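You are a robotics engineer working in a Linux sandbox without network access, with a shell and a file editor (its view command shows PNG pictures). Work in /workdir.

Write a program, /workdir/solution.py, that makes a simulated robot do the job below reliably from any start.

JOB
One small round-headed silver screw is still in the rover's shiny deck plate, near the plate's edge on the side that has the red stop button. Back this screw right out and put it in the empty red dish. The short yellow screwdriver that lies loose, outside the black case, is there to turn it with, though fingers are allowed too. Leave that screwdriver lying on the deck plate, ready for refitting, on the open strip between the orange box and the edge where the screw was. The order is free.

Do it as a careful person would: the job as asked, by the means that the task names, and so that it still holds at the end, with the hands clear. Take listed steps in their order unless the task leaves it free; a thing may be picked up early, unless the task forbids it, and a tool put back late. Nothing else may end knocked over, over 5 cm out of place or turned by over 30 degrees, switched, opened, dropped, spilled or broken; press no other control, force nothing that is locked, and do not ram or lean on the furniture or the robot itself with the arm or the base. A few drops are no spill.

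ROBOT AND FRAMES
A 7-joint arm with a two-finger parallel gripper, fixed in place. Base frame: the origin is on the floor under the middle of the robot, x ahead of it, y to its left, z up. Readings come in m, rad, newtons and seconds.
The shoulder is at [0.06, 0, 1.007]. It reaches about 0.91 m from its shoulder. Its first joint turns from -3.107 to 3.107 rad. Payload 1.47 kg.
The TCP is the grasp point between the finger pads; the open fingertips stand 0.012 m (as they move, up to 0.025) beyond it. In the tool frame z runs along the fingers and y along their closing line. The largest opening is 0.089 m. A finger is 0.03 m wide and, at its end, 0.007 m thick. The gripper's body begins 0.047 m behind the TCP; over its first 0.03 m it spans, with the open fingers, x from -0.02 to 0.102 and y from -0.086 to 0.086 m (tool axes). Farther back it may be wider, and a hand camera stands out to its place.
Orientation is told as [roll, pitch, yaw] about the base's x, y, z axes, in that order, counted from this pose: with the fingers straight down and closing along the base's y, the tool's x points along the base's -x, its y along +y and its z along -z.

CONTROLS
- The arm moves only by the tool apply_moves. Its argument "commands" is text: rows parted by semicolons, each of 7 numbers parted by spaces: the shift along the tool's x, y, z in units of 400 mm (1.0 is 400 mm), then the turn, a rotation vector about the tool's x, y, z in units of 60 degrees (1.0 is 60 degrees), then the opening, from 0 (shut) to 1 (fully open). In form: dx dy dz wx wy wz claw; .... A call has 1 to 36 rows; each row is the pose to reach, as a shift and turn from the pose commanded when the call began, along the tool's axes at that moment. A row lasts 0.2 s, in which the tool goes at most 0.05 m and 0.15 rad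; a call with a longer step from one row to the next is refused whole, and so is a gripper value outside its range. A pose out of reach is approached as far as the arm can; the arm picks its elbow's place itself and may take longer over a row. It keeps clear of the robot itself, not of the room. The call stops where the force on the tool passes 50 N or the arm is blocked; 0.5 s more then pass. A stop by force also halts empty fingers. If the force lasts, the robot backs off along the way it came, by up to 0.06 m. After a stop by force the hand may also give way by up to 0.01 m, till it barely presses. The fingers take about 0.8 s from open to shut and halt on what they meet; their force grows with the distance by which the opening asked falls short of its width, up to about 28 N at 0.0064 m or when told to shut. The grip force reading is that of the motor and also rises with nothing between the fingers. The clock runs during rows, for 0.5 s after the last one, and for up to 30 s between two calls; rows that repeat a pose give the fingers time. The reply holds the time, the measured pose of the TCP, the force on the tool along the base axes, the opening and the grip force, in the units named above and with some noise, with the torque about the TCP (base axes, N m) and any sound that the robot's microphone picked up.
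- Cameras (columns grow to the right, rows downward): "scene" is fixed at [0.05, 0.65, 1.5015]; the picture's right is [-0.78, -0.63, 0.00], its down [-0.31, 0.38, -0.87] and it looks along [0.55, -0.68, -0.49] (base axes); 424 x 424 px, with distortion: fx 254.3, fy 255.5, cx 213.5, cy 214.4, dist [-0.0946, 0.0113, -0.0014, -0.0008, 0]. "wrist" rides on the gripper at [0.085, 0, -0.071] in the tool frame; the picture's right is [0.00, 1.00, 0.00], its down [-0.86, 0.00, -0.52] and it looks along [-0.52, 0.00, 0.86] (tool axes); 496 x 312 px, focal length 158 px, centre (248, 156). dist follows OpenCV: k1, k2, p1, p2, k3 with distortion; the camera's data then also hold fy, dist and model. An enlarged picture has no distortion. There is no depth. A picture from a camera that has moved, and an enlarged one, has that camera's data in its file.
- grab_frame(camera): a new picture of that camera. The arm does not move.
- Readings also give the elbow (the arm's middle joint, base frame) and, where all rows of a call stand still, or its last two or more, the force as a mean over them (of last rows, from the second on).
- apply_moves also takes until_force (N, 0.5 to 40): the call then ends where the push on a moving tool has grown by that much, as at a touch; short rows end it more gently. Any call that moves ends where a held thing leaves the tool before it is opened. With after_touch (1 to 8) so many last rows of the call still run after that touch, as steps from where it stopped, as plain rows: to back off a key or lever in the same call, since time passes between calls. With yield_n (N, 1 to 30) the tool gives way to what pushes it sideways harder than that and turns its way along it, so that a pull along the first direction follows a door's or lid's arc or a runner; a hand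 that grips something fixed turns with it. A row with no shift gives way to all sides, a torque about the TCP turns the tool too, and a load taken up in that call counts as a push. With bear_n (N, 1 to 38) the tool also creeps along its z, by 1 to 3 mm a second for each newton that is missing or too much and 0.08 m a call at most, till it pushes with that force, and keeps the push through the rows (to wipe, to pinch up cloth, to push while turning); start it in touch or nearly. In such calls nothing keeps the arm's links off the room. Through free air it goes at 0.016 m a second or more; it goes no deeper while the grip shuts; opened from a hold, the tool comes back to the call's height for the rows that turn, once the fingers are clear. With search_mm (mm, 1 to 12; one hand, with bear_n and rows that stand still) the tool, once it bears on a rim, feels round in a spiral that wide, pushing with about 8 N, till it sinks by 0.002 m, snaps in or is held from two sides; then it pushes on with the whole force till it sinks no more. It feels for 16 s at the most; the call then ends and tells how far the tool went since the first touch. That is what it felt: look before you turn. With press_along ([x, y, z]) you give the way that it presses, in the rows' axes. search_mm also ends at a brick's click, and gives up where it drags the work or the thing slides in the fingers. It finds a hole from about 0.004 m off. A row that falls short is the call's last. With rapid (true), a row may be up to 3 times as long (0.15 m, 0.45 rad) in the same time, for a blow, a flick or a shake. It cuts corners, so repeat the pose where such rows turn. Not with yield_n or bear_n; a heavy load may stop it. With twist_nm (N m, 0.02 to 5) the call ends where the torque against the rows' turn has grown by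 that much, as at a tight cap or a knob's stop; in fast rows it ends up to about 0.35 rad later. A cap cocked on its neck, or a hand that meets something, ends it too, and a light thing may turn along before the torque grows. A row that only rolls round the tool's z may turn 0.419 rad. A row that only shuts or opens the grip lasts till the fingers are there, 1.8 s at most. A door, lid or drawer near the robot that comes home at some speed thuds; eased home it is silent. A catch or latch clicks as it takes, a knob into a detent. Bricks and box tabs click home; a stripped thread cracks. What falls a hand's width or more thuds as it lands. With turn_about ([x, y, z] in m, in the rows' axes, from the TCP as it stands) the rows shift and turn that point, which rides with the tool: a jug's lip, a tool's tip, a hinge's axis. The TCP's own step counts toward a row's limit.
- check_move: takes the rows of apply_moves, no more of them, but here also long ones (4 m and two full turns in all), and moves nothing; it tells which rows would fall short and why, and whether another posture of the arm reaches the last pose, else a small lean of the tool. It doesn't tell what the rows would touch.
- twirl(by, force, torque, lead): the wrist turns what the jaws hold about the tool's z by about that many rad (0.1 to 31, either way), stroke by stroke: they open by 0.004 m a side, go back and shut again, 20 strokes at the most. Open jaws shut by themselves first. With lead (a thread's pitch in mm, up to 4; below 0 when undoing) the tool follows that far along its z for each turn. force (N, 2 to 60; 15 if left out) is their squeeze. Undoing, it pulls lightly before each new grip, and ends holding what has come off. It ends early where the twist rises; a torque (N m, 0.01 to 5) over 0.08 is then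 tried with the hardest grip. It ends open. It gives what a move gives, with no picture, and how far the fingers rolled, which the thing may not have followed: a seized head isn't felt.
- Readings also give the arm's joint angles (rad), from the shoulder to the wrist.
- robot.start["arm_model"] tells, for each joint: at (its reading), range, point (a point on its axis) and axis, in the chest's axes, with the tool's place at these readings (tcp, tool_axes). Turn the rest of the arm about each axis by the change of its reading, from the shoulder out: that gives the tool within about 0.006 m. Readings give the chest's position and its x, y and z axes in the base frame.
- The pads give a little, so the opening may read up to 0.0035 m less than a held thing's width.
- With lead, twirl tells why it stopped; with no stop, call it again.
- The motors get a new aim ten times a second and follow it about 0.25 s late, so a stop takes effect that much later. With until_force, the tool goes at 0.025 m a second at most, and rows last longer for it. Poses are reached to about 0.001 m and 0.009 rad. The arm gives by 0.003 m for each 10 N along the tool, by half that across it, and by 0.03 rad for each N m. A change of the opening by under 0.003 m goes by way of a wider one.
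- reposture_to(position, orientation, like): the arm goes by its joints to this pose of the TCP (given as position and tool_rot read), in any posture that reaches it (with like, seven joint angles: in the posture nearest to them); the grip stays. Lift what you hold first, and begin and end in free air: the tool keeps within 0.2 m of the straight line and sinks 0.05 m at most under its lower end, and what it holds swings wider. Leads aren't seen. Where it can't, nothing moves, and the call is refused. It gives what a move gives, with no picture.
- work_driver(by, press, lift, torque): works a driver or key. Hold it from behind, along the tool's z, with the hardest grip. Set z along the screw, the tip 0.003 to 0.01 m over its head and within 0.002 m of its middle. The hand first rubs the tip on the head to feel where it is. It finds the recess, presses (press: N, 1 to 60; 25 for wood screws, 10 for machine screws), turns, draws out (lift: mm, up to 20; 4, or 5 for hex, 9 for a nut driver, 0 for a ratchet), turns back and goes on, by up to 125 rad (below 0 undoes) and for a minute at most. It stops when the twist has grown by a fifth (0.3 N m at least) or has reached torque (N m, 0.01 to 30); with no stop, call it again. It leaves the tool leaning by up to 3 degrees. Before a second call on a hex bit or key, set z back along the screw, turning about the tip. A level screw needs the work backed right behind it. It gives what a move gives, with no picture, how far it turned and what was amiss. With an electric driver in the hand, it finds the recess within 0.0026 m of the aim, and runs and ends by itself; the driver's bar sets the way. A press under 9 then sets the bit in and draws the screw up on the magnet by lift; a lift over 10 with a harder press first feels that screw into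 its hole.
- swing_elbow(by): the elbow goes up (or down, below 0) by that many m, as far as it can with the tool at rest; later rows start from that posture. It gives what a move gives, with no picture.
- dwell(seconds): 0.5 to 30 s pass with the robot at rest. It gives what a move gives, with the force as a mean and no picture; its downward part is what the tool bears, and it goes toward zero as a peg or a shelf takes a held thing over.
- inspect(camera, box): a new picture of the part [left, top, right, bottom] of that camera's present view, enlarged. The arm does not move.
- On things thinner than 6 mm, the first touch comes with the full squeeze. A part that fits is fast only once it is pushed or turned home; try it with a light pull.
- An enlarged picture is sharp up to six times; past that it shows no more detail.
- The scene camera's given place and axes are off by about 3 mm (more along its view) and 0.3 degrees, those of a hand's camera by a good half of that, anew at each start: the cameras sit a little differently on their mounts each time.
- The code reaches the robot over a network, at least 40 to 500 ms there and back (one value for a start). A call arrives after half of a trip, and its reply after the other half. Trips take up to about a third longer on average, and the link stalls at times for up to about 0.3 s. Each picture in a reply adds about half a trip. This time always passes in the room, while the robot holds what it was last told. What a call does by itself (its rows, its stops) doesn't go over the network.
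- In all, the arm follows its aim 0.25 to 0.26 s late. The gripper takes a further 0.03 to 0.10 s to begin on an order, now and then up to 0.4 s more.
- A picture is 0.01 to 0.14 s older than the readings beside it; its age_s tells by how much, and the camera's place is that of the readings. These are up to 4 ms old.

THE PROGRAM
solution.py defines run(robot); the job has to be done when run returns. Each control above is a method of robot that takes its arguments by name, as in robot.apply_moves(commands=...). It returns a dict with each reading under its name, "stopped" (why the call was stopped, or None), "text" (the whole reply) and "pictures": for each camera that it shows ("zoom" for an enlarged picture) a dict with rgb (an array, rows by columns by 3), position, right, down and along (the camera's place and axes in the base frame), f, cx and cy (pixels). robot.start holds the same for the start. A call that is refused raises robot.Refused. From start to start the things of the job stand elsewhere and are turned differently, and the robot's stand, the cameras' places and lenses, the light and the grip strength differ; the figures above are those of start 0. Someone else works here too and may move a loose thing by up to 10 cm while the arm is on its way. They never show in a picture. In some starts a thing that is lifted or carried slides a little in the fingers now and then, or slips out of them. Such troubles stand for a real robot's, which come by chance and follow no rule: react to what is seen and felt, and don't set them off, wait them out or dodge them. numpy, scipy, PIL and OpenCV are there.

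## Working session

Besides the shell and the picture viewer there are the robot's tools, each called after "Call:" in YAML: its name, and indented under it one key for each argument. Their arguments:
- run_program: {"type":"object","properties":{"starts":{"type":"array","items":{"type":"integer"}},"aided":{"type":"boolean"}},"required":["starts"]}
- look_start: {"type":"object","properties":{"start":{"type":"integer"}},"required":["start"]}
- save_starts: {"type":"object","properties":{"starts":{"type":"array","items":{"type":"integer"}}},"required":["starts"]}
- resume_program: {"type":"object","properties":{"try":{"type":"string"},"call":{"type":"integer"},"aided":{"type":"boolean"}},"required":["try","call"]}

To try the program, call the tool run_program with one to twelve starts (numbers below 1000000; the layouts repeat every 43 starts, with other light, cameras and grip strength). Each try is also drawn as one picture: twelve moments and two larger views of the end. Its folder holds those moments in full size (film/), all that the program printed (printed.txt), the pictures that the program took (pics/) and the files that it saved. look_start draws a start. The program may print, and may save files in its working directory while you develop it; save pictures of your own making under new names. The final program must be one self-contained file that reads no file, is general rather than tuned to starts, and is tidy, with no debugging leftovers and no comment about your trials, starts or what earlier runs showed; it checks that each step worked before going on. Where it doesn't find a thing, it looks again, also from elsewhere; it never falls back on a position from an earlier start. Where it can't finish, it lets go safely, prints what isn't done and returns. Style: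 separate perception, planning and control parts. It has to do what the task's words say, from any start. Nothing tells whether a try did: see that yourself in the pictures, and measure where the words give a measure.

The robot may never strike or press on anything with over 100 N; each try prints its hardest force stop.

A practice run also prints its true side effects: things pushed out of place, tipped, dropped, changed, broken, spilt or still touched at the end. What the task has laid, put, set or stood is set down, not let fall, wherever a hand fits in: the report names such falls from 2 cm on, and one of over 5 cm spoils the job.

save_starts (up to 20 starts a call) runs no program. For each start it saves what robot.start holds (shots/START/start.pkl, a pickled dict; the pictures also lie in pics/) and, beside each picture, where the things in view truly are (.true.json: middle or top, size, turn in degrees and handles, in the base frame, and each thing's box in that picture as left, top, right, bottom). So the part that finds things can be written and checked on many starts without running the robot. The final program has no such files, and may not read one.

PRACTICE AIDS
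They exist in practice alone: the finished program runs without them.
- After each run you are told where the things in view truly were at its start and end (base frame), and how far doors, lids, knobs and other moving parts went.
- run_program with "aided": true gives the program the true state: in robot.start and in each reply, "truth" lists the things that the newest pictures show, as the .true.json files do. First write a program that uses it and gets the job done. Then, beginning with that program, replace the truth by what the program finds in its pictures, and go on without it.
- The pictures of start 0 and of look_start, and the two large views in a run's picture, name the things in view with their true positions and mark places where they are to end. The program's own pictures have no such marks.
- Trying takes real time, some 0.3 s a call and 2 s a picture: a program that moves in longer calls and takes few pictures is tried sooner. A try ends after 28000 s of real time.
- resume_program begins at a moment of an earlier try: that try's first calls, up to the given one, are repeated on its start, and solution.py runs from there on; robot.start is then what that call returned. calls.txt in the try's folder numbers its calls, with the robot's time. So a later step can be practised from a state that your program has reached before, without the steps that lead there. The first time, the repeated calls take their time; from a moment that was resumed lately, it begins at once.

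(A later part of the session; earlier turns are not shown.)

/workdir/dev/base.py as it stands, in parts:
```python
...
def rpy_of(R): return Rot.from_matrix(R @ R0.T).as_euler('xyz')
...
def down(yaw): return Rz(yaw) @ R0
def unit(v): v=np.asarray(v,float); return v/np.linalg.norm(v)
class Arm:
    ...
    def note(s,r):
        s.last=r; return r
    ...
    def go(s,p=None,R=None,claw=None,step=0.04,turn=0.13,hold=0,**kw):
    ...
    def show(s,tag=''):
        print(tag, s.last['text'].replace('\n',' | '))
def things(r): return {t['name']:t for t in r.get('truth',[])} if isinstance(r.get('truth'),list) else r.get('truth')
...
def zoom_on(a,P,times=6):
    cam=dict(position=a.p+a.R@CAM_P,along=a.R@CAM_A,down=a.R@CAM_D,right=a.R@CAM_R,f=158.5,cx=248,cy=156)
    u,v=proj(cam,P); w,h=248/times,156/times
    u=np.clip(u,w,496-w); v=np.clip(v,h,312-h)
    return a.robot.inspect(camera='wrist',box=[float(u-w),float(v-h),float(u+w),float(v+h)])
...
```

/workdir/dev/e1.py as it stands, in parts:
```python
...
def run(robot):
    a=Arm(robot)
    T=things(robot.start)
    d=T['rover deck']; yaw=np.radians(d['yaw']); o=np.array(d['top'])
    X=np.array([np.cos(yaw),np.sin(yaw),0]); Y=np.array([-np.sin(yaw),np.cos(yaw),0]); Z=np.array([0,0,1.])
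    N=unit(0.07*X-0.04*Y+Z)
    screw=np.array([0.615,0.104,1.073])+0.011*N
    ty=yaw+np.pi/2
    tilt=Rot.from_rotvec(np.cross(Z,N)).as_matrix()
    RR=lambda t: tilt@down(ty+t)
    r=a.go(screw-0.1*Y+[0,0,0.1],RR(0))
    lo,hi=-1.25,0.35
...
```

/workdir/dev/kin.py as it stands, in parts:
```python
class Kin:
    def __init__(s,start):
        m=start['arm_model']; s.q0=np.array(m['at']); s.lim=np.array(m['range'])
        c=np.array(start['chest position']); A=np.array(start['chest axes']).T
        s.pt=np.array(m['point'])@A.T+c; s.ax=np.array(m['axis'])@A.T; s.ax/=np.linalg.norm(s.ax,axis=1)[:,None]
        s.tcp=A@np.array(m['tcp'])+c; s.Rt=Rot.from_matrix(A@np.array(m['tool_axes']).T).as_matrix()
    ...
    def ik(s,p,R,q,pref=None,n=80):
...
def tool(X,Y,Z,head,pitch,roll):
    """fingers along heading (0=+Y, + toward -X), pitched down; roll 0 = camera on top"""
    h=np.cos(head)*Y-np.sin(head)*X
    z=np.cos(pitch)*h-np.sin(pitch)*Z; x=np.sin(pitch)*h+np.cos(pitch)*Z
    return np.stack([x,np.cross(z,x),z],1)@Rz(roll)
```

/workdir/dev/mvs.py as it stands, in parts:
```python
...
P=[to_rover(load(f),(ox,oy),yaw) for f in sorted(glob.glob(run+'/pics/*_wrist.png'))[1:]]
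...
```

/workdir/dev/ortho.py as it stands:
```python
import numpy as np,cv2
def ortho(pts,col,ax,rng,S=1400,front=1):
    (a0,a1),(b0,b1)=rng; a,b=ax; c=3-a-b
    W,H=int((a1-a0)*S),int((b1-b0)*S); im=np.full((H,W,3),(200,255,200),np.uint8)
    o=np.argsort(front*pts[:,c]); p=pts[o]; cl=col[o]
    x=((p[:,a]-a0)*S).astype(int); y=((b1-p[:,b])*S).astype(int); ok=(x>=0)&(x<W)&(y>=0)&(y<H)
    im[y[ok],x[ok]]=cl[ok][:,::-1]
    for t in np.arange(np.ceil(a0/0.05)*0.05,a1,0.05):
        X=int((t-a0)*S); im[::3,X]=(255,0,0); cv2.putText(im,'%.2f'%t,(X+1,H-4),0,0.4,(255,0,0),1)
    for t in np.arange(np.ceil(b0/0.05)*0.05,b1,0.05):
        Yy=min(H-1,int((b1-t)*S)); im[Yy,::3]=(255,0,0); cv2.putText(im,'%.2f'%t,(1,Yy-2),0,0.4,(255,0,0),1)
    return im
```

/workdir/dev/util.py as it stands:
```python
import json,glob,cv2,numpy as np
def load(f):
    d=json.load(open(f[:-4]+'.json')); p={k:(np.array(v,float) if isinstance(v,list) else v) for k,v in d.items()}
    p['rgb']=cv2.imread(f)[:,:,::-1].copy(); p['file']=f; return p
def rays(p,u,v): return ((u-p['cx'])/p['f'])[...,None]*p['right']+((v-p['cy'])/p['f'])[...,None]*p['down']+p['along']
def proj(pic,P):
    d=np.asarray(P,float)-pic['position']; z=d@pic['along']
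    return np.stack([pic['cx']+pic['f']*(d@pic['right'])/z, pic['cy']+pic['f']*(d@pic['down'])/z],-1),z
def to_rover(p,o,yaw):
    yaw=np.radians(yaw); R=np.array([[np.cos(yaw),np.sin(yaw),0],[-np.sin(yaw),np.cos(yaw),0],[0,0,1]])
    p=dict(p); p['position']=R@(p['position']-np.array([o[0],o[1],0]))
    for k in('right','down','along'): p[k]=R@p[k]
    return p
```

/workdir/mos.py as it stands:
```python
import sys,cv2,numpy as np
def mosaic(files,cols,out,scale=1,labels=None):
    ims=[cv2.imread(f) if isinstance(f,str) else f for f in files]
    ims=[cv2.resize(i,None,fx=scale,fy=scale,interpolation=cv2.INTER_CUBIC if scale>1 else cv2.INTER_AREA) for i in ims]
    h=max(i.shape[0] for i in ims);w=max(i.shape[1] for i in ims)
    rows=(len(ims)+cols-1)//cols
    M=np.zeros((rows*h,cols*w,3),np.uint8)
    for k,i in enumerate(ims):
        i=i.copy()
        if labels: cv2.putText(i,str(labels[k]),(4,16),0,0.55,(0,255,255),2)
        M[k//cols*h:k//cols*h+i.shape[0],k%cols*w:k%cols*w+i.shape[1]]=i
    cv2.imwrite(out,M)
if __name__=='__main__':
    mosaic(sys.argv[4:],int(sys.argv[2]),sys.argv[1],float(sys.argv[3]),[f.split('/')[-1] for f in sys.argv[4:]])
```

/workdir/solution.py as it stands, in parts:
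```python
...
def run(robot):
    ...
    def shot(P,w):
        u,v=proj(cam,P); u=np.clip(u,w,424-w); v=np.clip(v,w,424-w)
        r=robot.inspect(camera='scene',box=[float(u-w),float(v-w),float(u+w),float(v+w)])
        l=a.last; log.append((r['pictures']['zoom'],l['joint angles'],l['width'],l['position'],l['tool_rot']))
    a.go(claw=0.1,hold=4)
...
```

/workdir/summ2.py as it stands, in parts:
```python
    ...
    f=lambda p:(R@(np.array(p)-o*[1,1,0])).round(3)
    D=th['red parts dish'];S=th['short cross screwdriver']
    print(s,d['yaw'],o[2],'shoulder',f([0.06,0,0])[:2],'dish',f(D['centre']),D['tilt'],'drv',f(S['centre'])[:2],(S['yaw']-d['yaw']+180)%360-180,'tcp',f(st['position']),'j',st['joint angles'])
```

View /workdir/tmp/a.png

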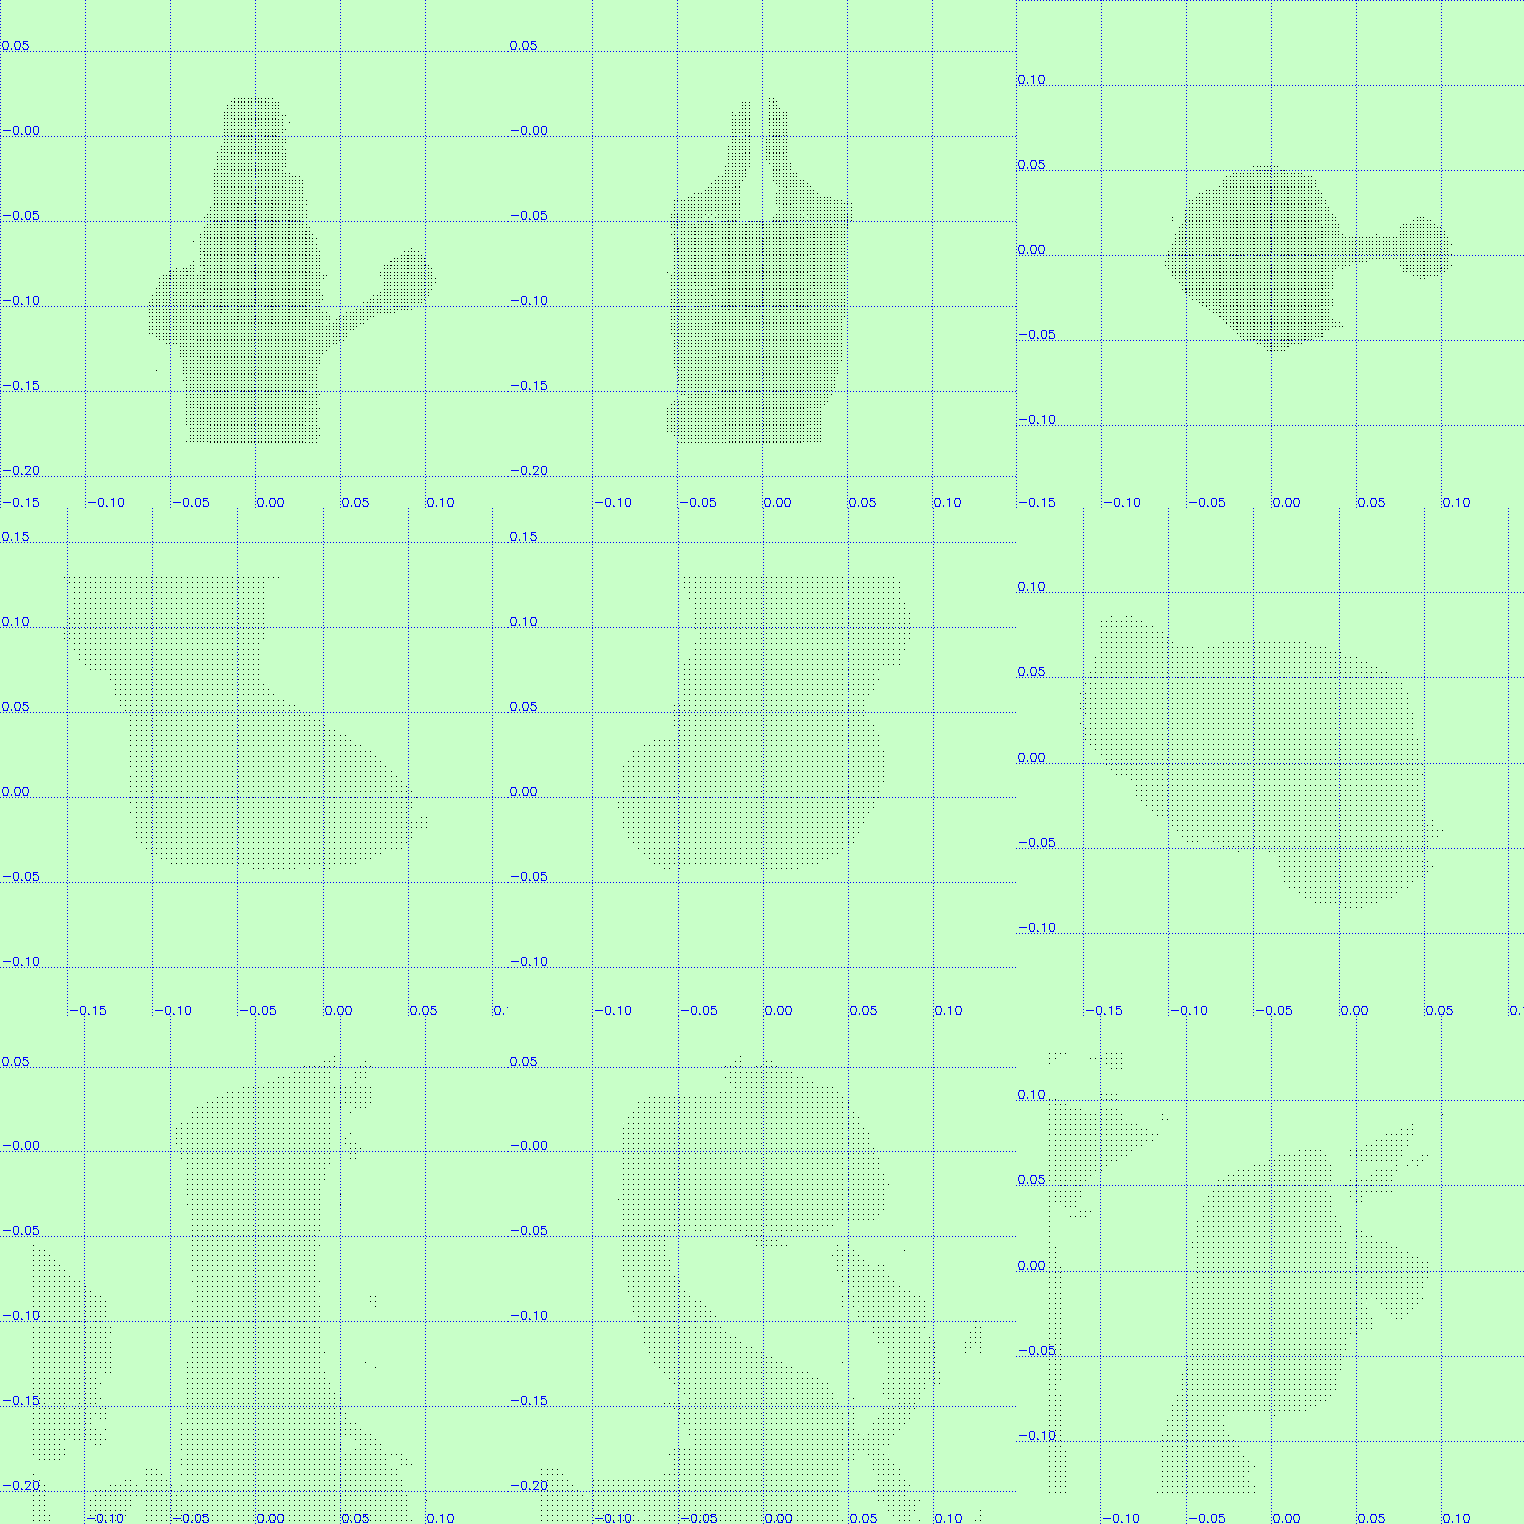

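```bash
cd /workdir; cat > dev/e2.py <<'E'
def run(robot):
    a=Arm(robot); k=Kin(robot.start)
    T=things(robot.start)
    d=T['rover deck']; yaw=np.radians(d['yaw']); o=np.array(d['top'])*[1,1,0]
    X=np.array([np.cos(yaw),np.sin(yaw),0]); Y=np.array([-np.sin(yaw),np.cos(yaw),0]); Z=np.array([0,0,1.])
    W=lambda x,y,z:o+x*X+y*Y+z*Z
    ty=yaw+np.pi/2; D=np.radians
    def rep(p,R,q0=None):
        q,e=k.ik(p,R,a.last['joint angles'] if q0 is None else q0,lambda q:-q*[0,0,1,0,0,0,0])
        try: a.note(robot.reposture_to(position=list(map(float,p)),orientation=list(map(float,rpy_of(R))),like=list(map(float,q))))
        except robot.Refused as ex: print('REFUSED',ex); return False
        a.p,a.R=p,R; return True
    def tr(n):
        return [(t['centre'],t['yaw'],t['tilt']) for t in robot.grab_frame(camera='scene')['truth'] if t['name']==n]
    for x,y,z in [(x,-0.13,1.3) for x in (-0.14,-0.1,-0.06,-0.02,0.02,0.06)]+[(x,-0.1,1.22) for x in (0.06,0.02,-0.02,-0.06,-0.1,-0.14)]+[(x,-0.1,1.15) for x in (-0.14,-0.1,-0.06,-0.02,0.02)]:
        a.go(W(x,y,z),tool(X,Y,Z,0,D(65),D(180))); robot.grab_frame(camera='wrist')
    s=T['short cross screwdriver']; sy=np.radians(s['yaw']); u=np.array([np.cos(sy),np.sin(sy),0]); c=np.array(s['centre'])
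    g=c-0.035*u
    a.go(W(-0.06,-0.3,1.15),down(ty))
    R=np.stack([-u,np.cross(-Z,-u),-Z],1)
    a.go(np.array([g[0],g[1],1.1]),R,claw=0.45); a.show('above')
    a.go(np.array([g[0],g[1],0.86]),R); a.show('above'); r=zoom_on(a,c,1.5)
    a.go(np.array([g[0],g[1],0.777]),R,step=0.01); a.go(claw=0,hold=4); a.show('grip'); zoom_on(a,c,1.5)
    a.go(np.array([g[0],g[1],1.2]),R); a.show('up');  print(tr('short cross screwdriver')); zoom_on(a,a.p,1.5)
    N=unit(0.07*X-0.04*Y+Z); tilt=Rot.from_rotvec(np.cross(Z,N)).as_matrix()
    u2=X; R2=tilt@np.stack([-u2,np.cross(-Z,-u2),-Z],1)
    spot=W(-0.045,-0.02,1.068+0.045*0.07-0.02*0.04)
    R2=Rot.from_rotvec(D(10)*X).as_matrix()@R2
    a.go(spot+0.13*N-0.05*Y,R2); a.show('pre')
    a.go(spot+0.04*N,R2,step=0.02); a.show('pre')
    a.go(spot+0.02*N,R2,step=0.002,until_force=2); a.show('touch'); print((np.array(a.last['position'])-spot)@N); zoom_on(a,a.p,1.5)
    a.go(claw=0.36,hold=4); a.go(a.p-0.06*a.R[:,2],step=0.01); zoom_on(a,spot,1.5)
    for i in range(3):
        print(tr('short cross screwdriver')); robot.dwell(seconds=3)
    zoom_on(a,spot,1.5)
E
cat dev/base.py dev/kin.py dev/e2.py > solution.py
```

```text
(no output)
```

Call:
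run_program:
  starts: [1]
  aided: true

```text
start 1: the program ran to its end; ended at 60 s after 58 calls; force stops 1, the hardest at 50 N; side effects: none; picture: runs/013_start1/film.png
truly, at the start (base frame, m): red parts dish middle [0.538, 0.09, 0.767], turned -144.0 degrees; short cross screwdriver middle [0.345, 0.133, 0.76], turned -62.0 degrees; rover deck top [0.666, 0.031, 1.068], turned -90.0 degrees; helix antenna middle [0.695, 0.082, 1.324], turned -90.0 degrees; red stop button middle [0.652, -0.071, 1.138], slid to 0.0 (shut 0.0, open 0.006); front port wheel middle [0.469, 0.32, 0.878], turned to 2.3 degrees (shut 0.0, open 360.0); black cable loop middle [0.822, 0.064, 1.184], slid to -0.0 (shut 0.0, open 0.018); camera head middle [0.821, 0.219, 1.228], turned to -0.0 degrees (shut 0.0, open 50.0)
truly, at the end (base frame, m): deck screw middle [0.615, 0.104, 1.073], turned -90.0 degrees; red parts dish middle [0.538, 0.09, 0.767], turned -144.0 degrees; short cross screwdriver middle [0.621, 0.039, 1.075], turned -100.0 degrees; rover deck top [0.666, 0.031, 1.068], turned -90.0 degrees; red stop button middle [0.652, -0.071, 1.138], slid to 0.0 (shut 0.0, open 0.006); helix antenna middle [0.695, 0.082, 1.324], turned -90.0 degrees; black cable loop middle [0.822, 0.064, 1.184], slid to -0.0 (shut 0.0, open 0.018); orange box lid middle [0.838, -0.016, 1.187], turned to 5.8 degrees (shut 6.0, open 118.0); camera head middle [0.821, 0.219, 1.228], turned to -0.0 degrees (shut 0.0, open 50.0); battery pack middle [0.85, -0.026, 1.108], turned -90.0 degrees; rover middle [0.773, 0.05, 1.053], turned -90.0 degrees; whip aerial middle [0.926, 0.144, 1.304], turned -90.0 degrees; helix antenna middle [0.97, 0.092, 1.337],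 turned -90.0 degrees; rear port wheel middle [0.419, -0.147, 0.878], turned to -4.7 degrees (shut 0.0, open 360.0); front port wheel middle [0.469, 0.32, 0.878], turned to 2.3 degrees (shut 0.0, open 360.0)
truly, parts that move: red stop button slides from 0 (shut) to 6 (open) mm: 0 at the start, 0 to 0 on the way, 0 at the end; front port wheel turns from 0 (shut) to 360 (open) degrees: 2.3 at the start, 2.3 to 2.3 on the way, 2.3 at the end; black cable loop slides from 0 (shut) to 18 (open) mm: -0 at the start, -0 to -0 on the way, -0 at the end; camera head turns from 0 (shut) to 50 (open) degrees: -0 at the start, -0 to -0 on the way, -0 at the end; orange box lid turns from 6 (shut) to 118 (open) degrees: 5.8 at the start, 5.8 to 5.8 on the way, 5.8 at the end; camera wing knob turns from -90 (shut) to 0 (open) degrees: -0 at the start, -0 to -0 on the way, -0 at the end; rear port wheel turns from 0 (shut) to 360 (open) degrees: -4.7 at the start, -4.8 to -4.7 on the way, -4.7 at the end
85, -0.379, 1.772, -0.183, 1.822, -1.293] | elbow: [0.0388, -0.0918, 1.2918] | joints allow a turn about the tool's z of: [4.712, -2.793] | chest position: [0.0001, 0.0001, 1.0069] | chest axes: [[1.0, 0.0, 0.0], [0.0, 1.0, -0.0001], [0.0, 0.0001, 1.0]]
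[([0.346, 0.135, 1.184], -62.0, 6)]
pre time: 41.2 | position: [0.5916, 0.0684, 1.2032] | tool_rot: [0.216, 0.07, -1.555] | wrist_force: [-0.6, 0.4, -1.4] | wrist_torque: [-0.01, 0.0, 0.01] | width: 0.0188 | finger_force: 23.8 | joint angles: [0.883, 0.154, -0.892, 1.297, 0.188, 1.529, -1.555] | elbow: [0.1393, 0.0348, 1.2916] | joints allow a turn about the tool's z of: [4.887, -1.396] | chest position: [0.0001, 0.0001, 1.0069] | chest axes: [[1.0, 0.0, 0.0], [0.0, 1.0, 0.0], [0.0, 0.0, 1.0]]
STOP stopped in row 6: the force on the tool passed its limit at 50 N (the readings are from after the stop); the commanded pose is now the measured one
pre time: 43.1 | position: [0.6354, 0.0716, 1.1256] | tool_rot: [0.22, 0.07, -1.555] | wrist_force: [-0.3, 0.5, 0.0] | wrist_torque: [0.04, 0.02, -0.02] | width: 0.0188 | finger_force: 23.6 | joint angles: [0.869, 0.278, -0.929, 1.419, 0.305, 1.339, -1.635] | elbow: [0.1659, 0.0573, 1.2807] | joints allow a turn about the tool's z of: [5.061, -1.396] | chest position: [0.0001, 0.0001, 1.0069] | chest axes: [[1.0, 0.0, 0.0], [0.0, 1.0, 0.0], [0.0, 0.0, 1.0]] | stops so far: 1, the hardest at 50 N | stopped in row 6: the force on the tool passed its limit at 50 N (the readings are from after the stop); the commanded pose is now the measured one
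STOP stopped in row 2: the force on the tool changed by as much as was asked; the commanded pose now lies on the row's line, as far along as the tool got
touch time: 44.2 | position: [0.6353, 0.0714, 1.1254] | tool_rot: [0.22, 0.07, -1.555] | wrist_force: [-1.2, -0.2, 0.5] | wrist_torque: [0.05, -0.09, -0.02] | width: 0.0188 | finger_force: 24.0 | joint angles: [0.867, 0.278, -0.927, 1.421, 0.304, 1.339, -1.634] | elbow: [0.1617, 0.0557, 1.278] | joints allow a turn about the tool's z of: [5.061, -1.396] | chest position: [0.0001, 0.0001, 1.0069] | chest axes: [[1.0, 0.0, 0.0], [0.0, 1.0, 0.0], [0.0, 0.0, 1.0]] | stops so far: 1, the hardest at 50 N | stopped in row 2: the force on the tool changed by as much as was asked; the commanded pose now lies on the row's line, as far along as the tool got
0.05561952931955415
[([0.621, 0.039, 1.075], -100.0, 69)]
[([0.621, 0.039, 1.075], -100.0, 69)]
[([0.621, 0.039, 1.075], -100.0, 69)]
```

```bash
cd /workdir; R=$(ls -d runs/* | tail -1); sed -e 's/| elbow.*chest axes: [^|]*//' $R/printed.txt | cut -c1-330; python3 mos.py tmp/a.png 3 1.1 $(ls $R/pics/*wrist.png | awk 'NR%3==2') $(ls $R/pics/*zoom.png); (python3 dev/mvs.py $R 0.666 0.031 -90 tmp/cloud2.npz > tmp/mvs.log 2>&1 &)
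```

```text
above time: 27.8 | position: [0.3293, 0.1627, 1.0996] | tool_rot: [-0.002, -0.005, -1.084] | wrist_force: [-0.1, -0.1, -0.1] | wrist_torque: [0.01, 0.04, 0.0] | width: 0.0398 | finger_force: 0.2 | joint angles: [1.127, -0.606, -0.4, 2.152, -0.227, 1.562, -1.262] 
above time: 30.5 | position: [0.3302, 0.1657, 0.8599] | tool_rot: [0.002, -0.002, -1.083] | wrist_force: [0.2, -0.6, -0.2] | wrist_torque: [-0.01, -0.01, -0.01] | width: 0.0398 | finger_force: 0.2 | joint angles: [1.131, -0.422, -0.602, 2.721, -0.332, 0.801, -1.253] 
grip time: 35.1 | position: [0.3301, 0.1643, 0.7782] | tool_rot: [0.002, -0.002, -1.083] | wrist_force: [-0.3, -0.9, -0.1] | mean force: [0.1, 0.03, 0.16] | wrist_torque: [-0.01, 0.02, 0.02] | width: 0.0197 | finger_force: 24.4 | joint angles: [1.213, -0.113, -0.703, 2.796, -0.18, 0.436, -1.384] 
up time: 38.0 | position: [0.3298, 0.1657, 1.2013] | tool_rot: [0.0, -0.004, -1.083] | wrist_force: [0.2, 0.3, -0.9] | wrist_torque: [-0.03, 0.01, -0.03] | width: 0.0197 | finger_force: 23.2 | joint angles: [1.152, -0.485, -0.379, 1.772, -0.183, 1.822, -1.293] 
[([0.346, 0.135, 1.184], -62.0, 6)]
pre time: 41.2 | position: [0.5916, 0.0684, 1.2032] | tool_rot: [0.216, 0.07, -1.555] | wrist_force: [-0.6, 0.4, -1.4] | wrist_torque: [-0.01, 0.0, 0.01] | width: 0.0188 | finger_force: 23.8 | joint angles: [0.883, 0.154, -0.892, 1.297, 0.188, 1.529, -1.555] 
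STOP stopped in row 6: the force on the tool passed its limit at 50 N (the readings are from after the stop); the commanded pose is now the measured one
pre time: 43.1 | position: [0.6354, 0.0716, 1.1256] | tool_rot: [0.22, 0.07, -1.555] | wrist_force: [-0.3, 0.5, 0.0] | wrist_torque: [0.04, 0.02, -0.02] | width: 0.0188 | finger_force: 23.6 | joint angles: [0.869, 0.278, -0.929, 1.419, 0.305, 1.339, -1.635] | stops so far: 1, the hardest at 50 N | stopped in row 6: the force on 
STOP stopped in row 2: the force on the tool changed by as much as was asked; the commanded pose now lies on the row's line, as far along as the tool got
touch time: 44.2 | position: [0.6353, 0.0714, 1.1254] | tool_rot: [0.22, 0.07, -1.555] | wrist_force: [-1.2, -0.2, 0.5] | wrist_torque: [0.05, -0.09, -0.02] | width: 0.0188 | finger_force: 24.0 | joint angles: [0.867, 0.278, -0.927, 1.421, 0.304, 1.339, -1.634] | stops so far: 1, the hardest at 50 N | stopped in row 2: the force
0.05561952931955415
[([0.621, 0.039, 1.075], -100.0, 69)]
[([0.621, 0.039, 1.075], -100.0, 69)]
[([0.621, 0.039, 1.075], -100.0, 69)]
```

View /workdir/tmp/a.png

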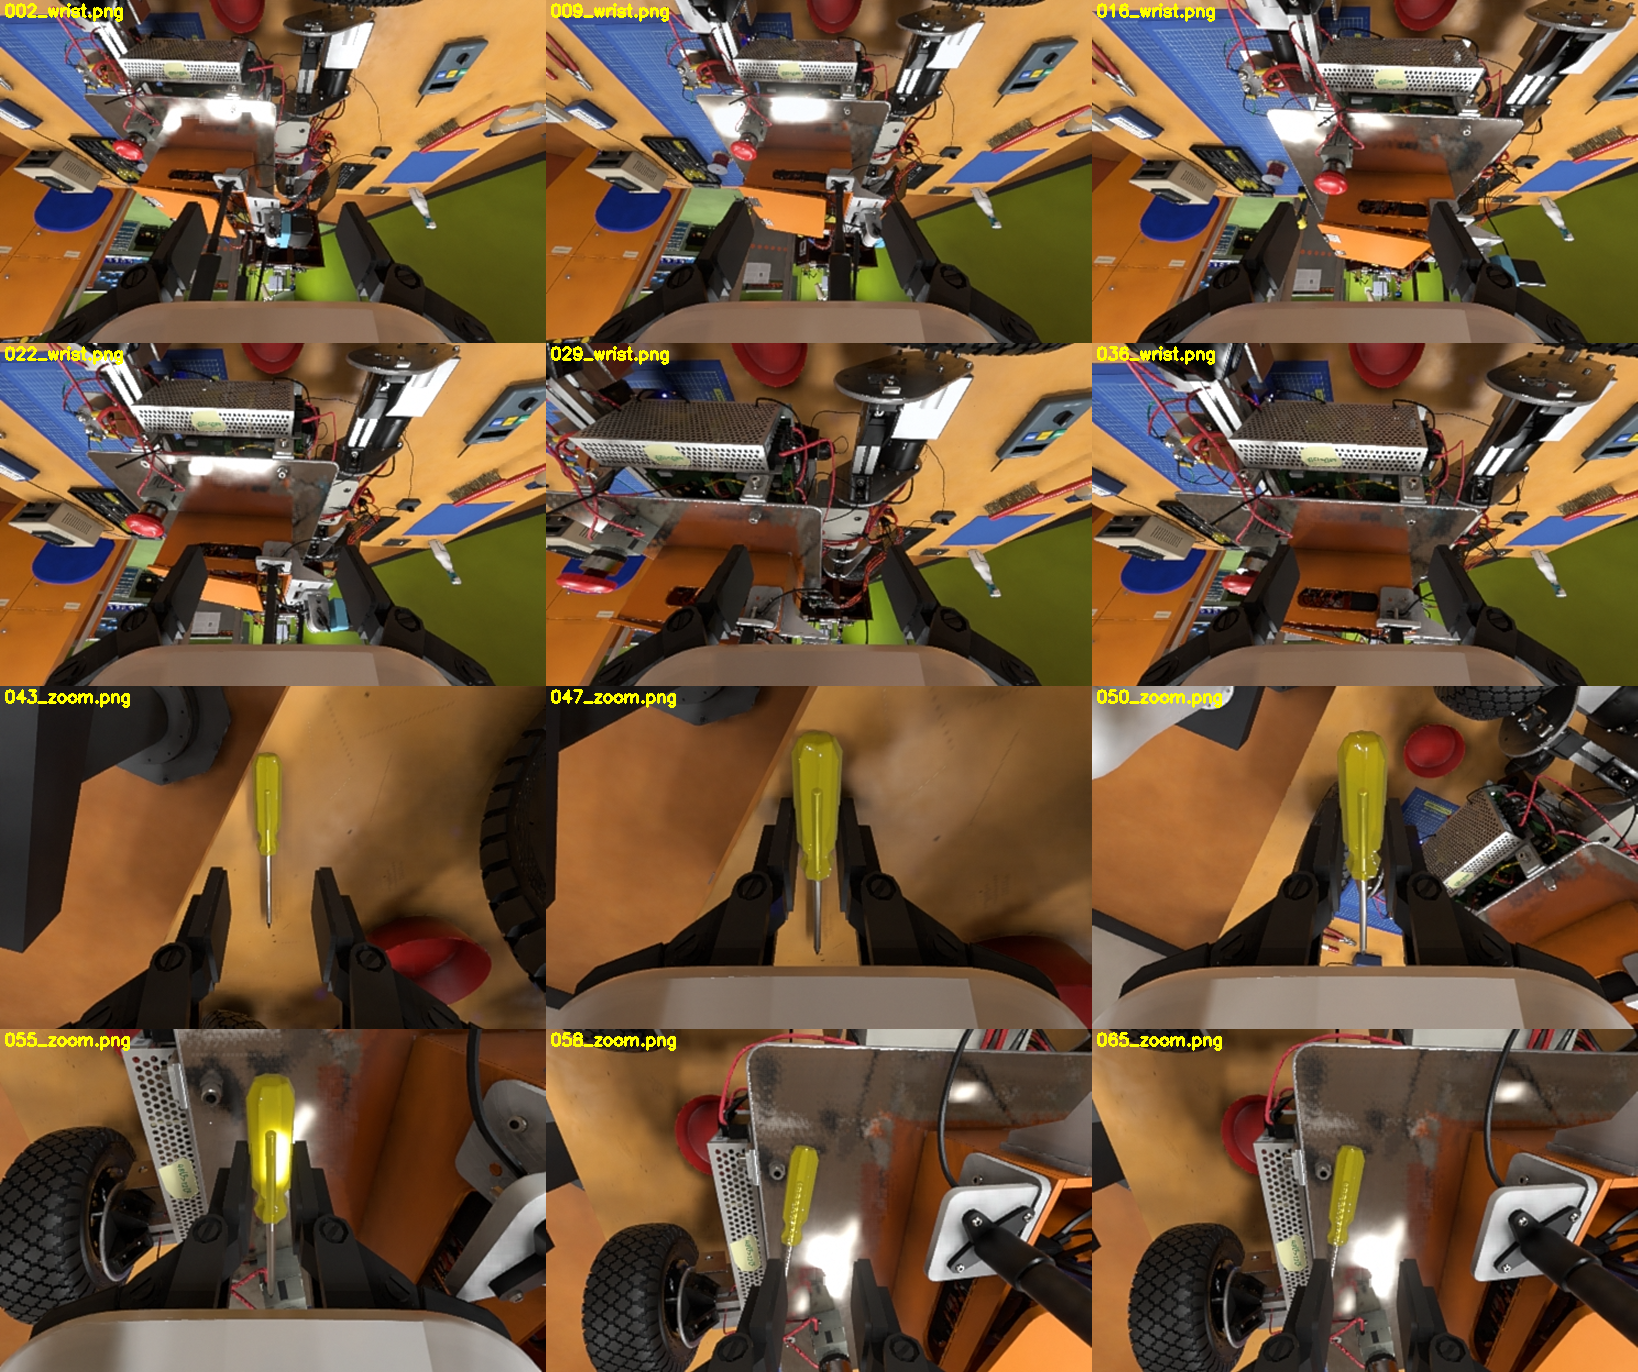

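```bash
cd /workdir; while pgrep -f mvs.py >/dev/null; do sleep 5; done; python3 - <<'E'
import sys; sys.path.insert(0,'dev')
from ortho import *
d=np.load('tmp/cloud2.npz'); P,C=d['pts'],d['col']; print(len(P))
def sl(ax,lo,hi): m=(P[:,ax]>lo)&(P[:,ax]<hi); return P[m],C[m]
r=((-0.27,0.23),(-0.13,0.22))
ims=[ortho(*sl(2,a,b),(0,1),r,1700) for a,b in((1.07,1.14),(1.14,1.45))]
r=((-0.27,0.23),(1.03,1.38))
ims+=[ortho(*sl(1,-0.12,0.07),(0,2),r,1700,-1),ortho(*sl(0,-0.13,0.15),(1,2),((-0.2,0.3),r[1]),1700,-1)]
ims=[i[:590,:848] for i in ims]
cv2.imwrite('tmp/a.png',np.vstack([np.hstack(ims[:2]),np.hstack(ims[2:])]))
E
```

```text
635626
```

View /workdir/tmp/a.png

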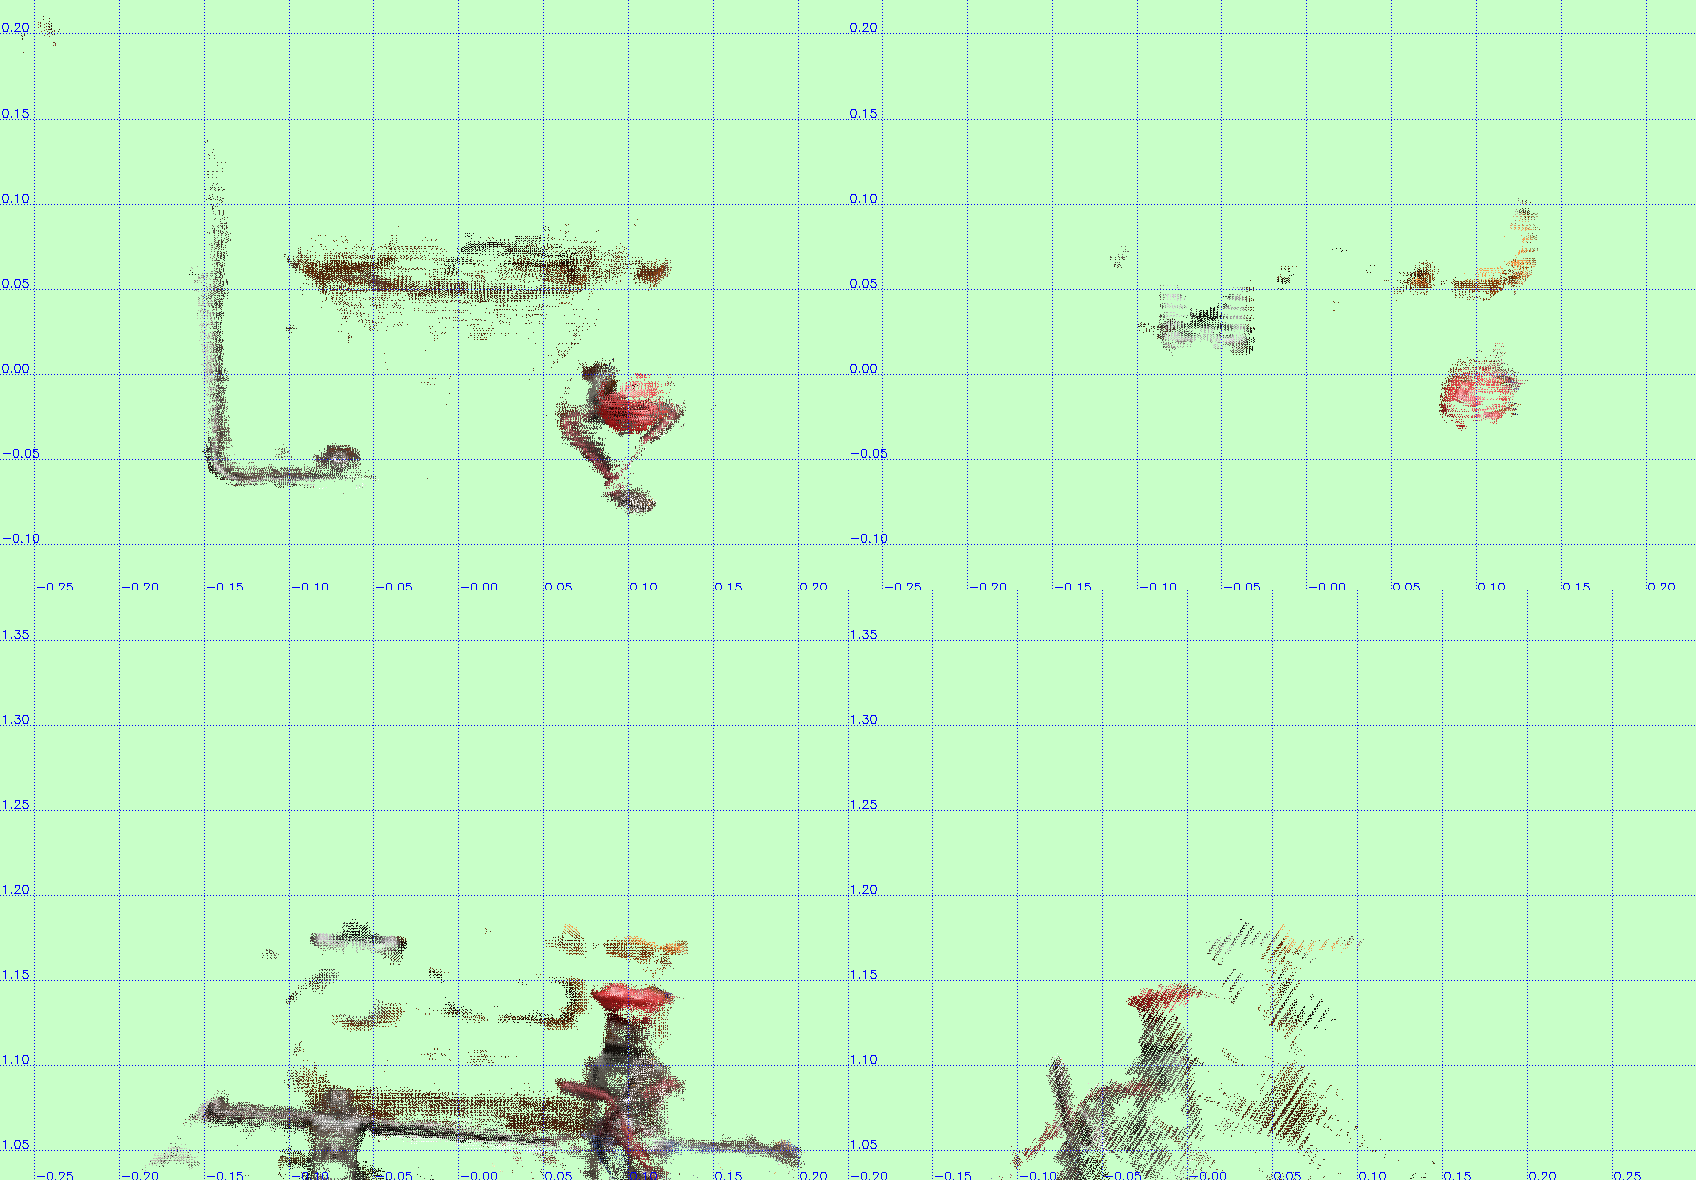

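```bash
cd /workdir; python3 - <<'E'
import sys; sys.path.insert(0,'dev')
from util import *
from ortho import *
p=load('runs/010_start8/pics/026_zoom.png')
for uv in [(383,344),(245,250),(420,262),(248,383),(290,292)]:
    r=rays(p,np.array(uv[0]*1.),np.array(uv[1]*1.)); print(uv,(p['position']+r*(0.74-p['position'][2])/r[2]).round(3))
import pickle
def und(s,uv):
    c=pickle.load(open(f'shots/{s}/start.pkl','rb'))['pictures']['scene']
    K=np.array([[c['f'],0,c['cx']],[0,c['fy'],c['cy']],[0,0,1]]); x=cv2.undistortPoints(np.array([[uv]],float),K,np.array(c['dist']))[0,0]
    return c['position'],x[0]*c['right']+x[1]*c['down']+c['along']
def tri(L):
    A=np.zeros((3,3));b=np.zeros(3)
    for o,d in L:
        d=d/np.linalg.norm(d);M=np.eye(3)-np.outer(d,d);A+=M;b+=M@o
    return np.linalg.solve(A,b).round(3)
print('head',tri([und(2,(142,72)),und(3,(104,64)),und(6,(345,47))]))
print('post top',tri([und(2,(143,118)),und(3,(98,112)),und(6,(345,135))]))
print('post foot',tri([und(2,(170,238)),und(6,(287,324)),und(7,(314,350)),und(5,(357,380))]))
# cloud in deck frame
from scipy.spatial.transform import Rotation as Rot
N=np.array([0.07,-0.04,1]);N/=np.linalg.norm(N); x=np.array([1,0,0])-N*N[0]; x/=np.linalg.norm(x); R=np.stack([x,np.cross(N,x),N],1)
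for name,q in dict(front=(-0.289,-0.199,0.878),rear=(0.178,-0.25,0.878),screwtop=(-0.0717,-0.051,1.084),button=(0.102,-0.0145,1.14),helix=(-0.051,0.029,1.324),head=(-0.188,0.155,1.228),whip=(-0.113,0.26,1.304)).items(): print(name,((np.array(q)-[0,0,1.068])@R).round(4))
d=np.load('tmp/cloud.npz'); m=d['pts'][:,2]>0.785; P=(d['pts'][m]-[0,0,1.068])@R; C=d['col'][m]
def sl(ax,lo,hi): m=(P[:,ax]>lo)&(P[:,ax]<hi); return P[m],C[m]
r=((-0.42,0.33),(-0.33,0.03))
ims=[ortho(*sl(1,a,b),(0,2),r,1200,-1) for a,b in((-0.32,-0.19),(-0.19,-0.115),(-0.115,-0.03),(-0.03,0.1))]
cv2.imwrite('tmp/b.png',np.vstack([np.hstack(ims[:2]),np.hstack(ims[2:4])]))
E
```

```text
(383, 344) [-0.136  0.149  0.74 ]
(245, 250) [ 0.13  -0.127  0.74 ]
(420, 262) [-0.308 -0.083  0.74 ]
(248, 383) [0.177 0.238 0.74 ]
(290, 292) [0.041 0.007 0.74 ]
head [-0.063  0.182  1.547]
post top [-0.098  0.167  1.401]
post foot [-0.1    0.161  0.73 ]
front [-0.2756 -0.2064 -0.2016]
rear [ 0.1901 -0.2574 -0.167 ]
screwtop [-0.0728 -0.0503  0.013 ]
button [ 0.0967 -0.0116  0.0795]
helix [-0.0686  0.0392  0.2505]
head [-0.1983  0.1613  0.1402]
whip [-0.1285  0.2692  0.217 ]
```

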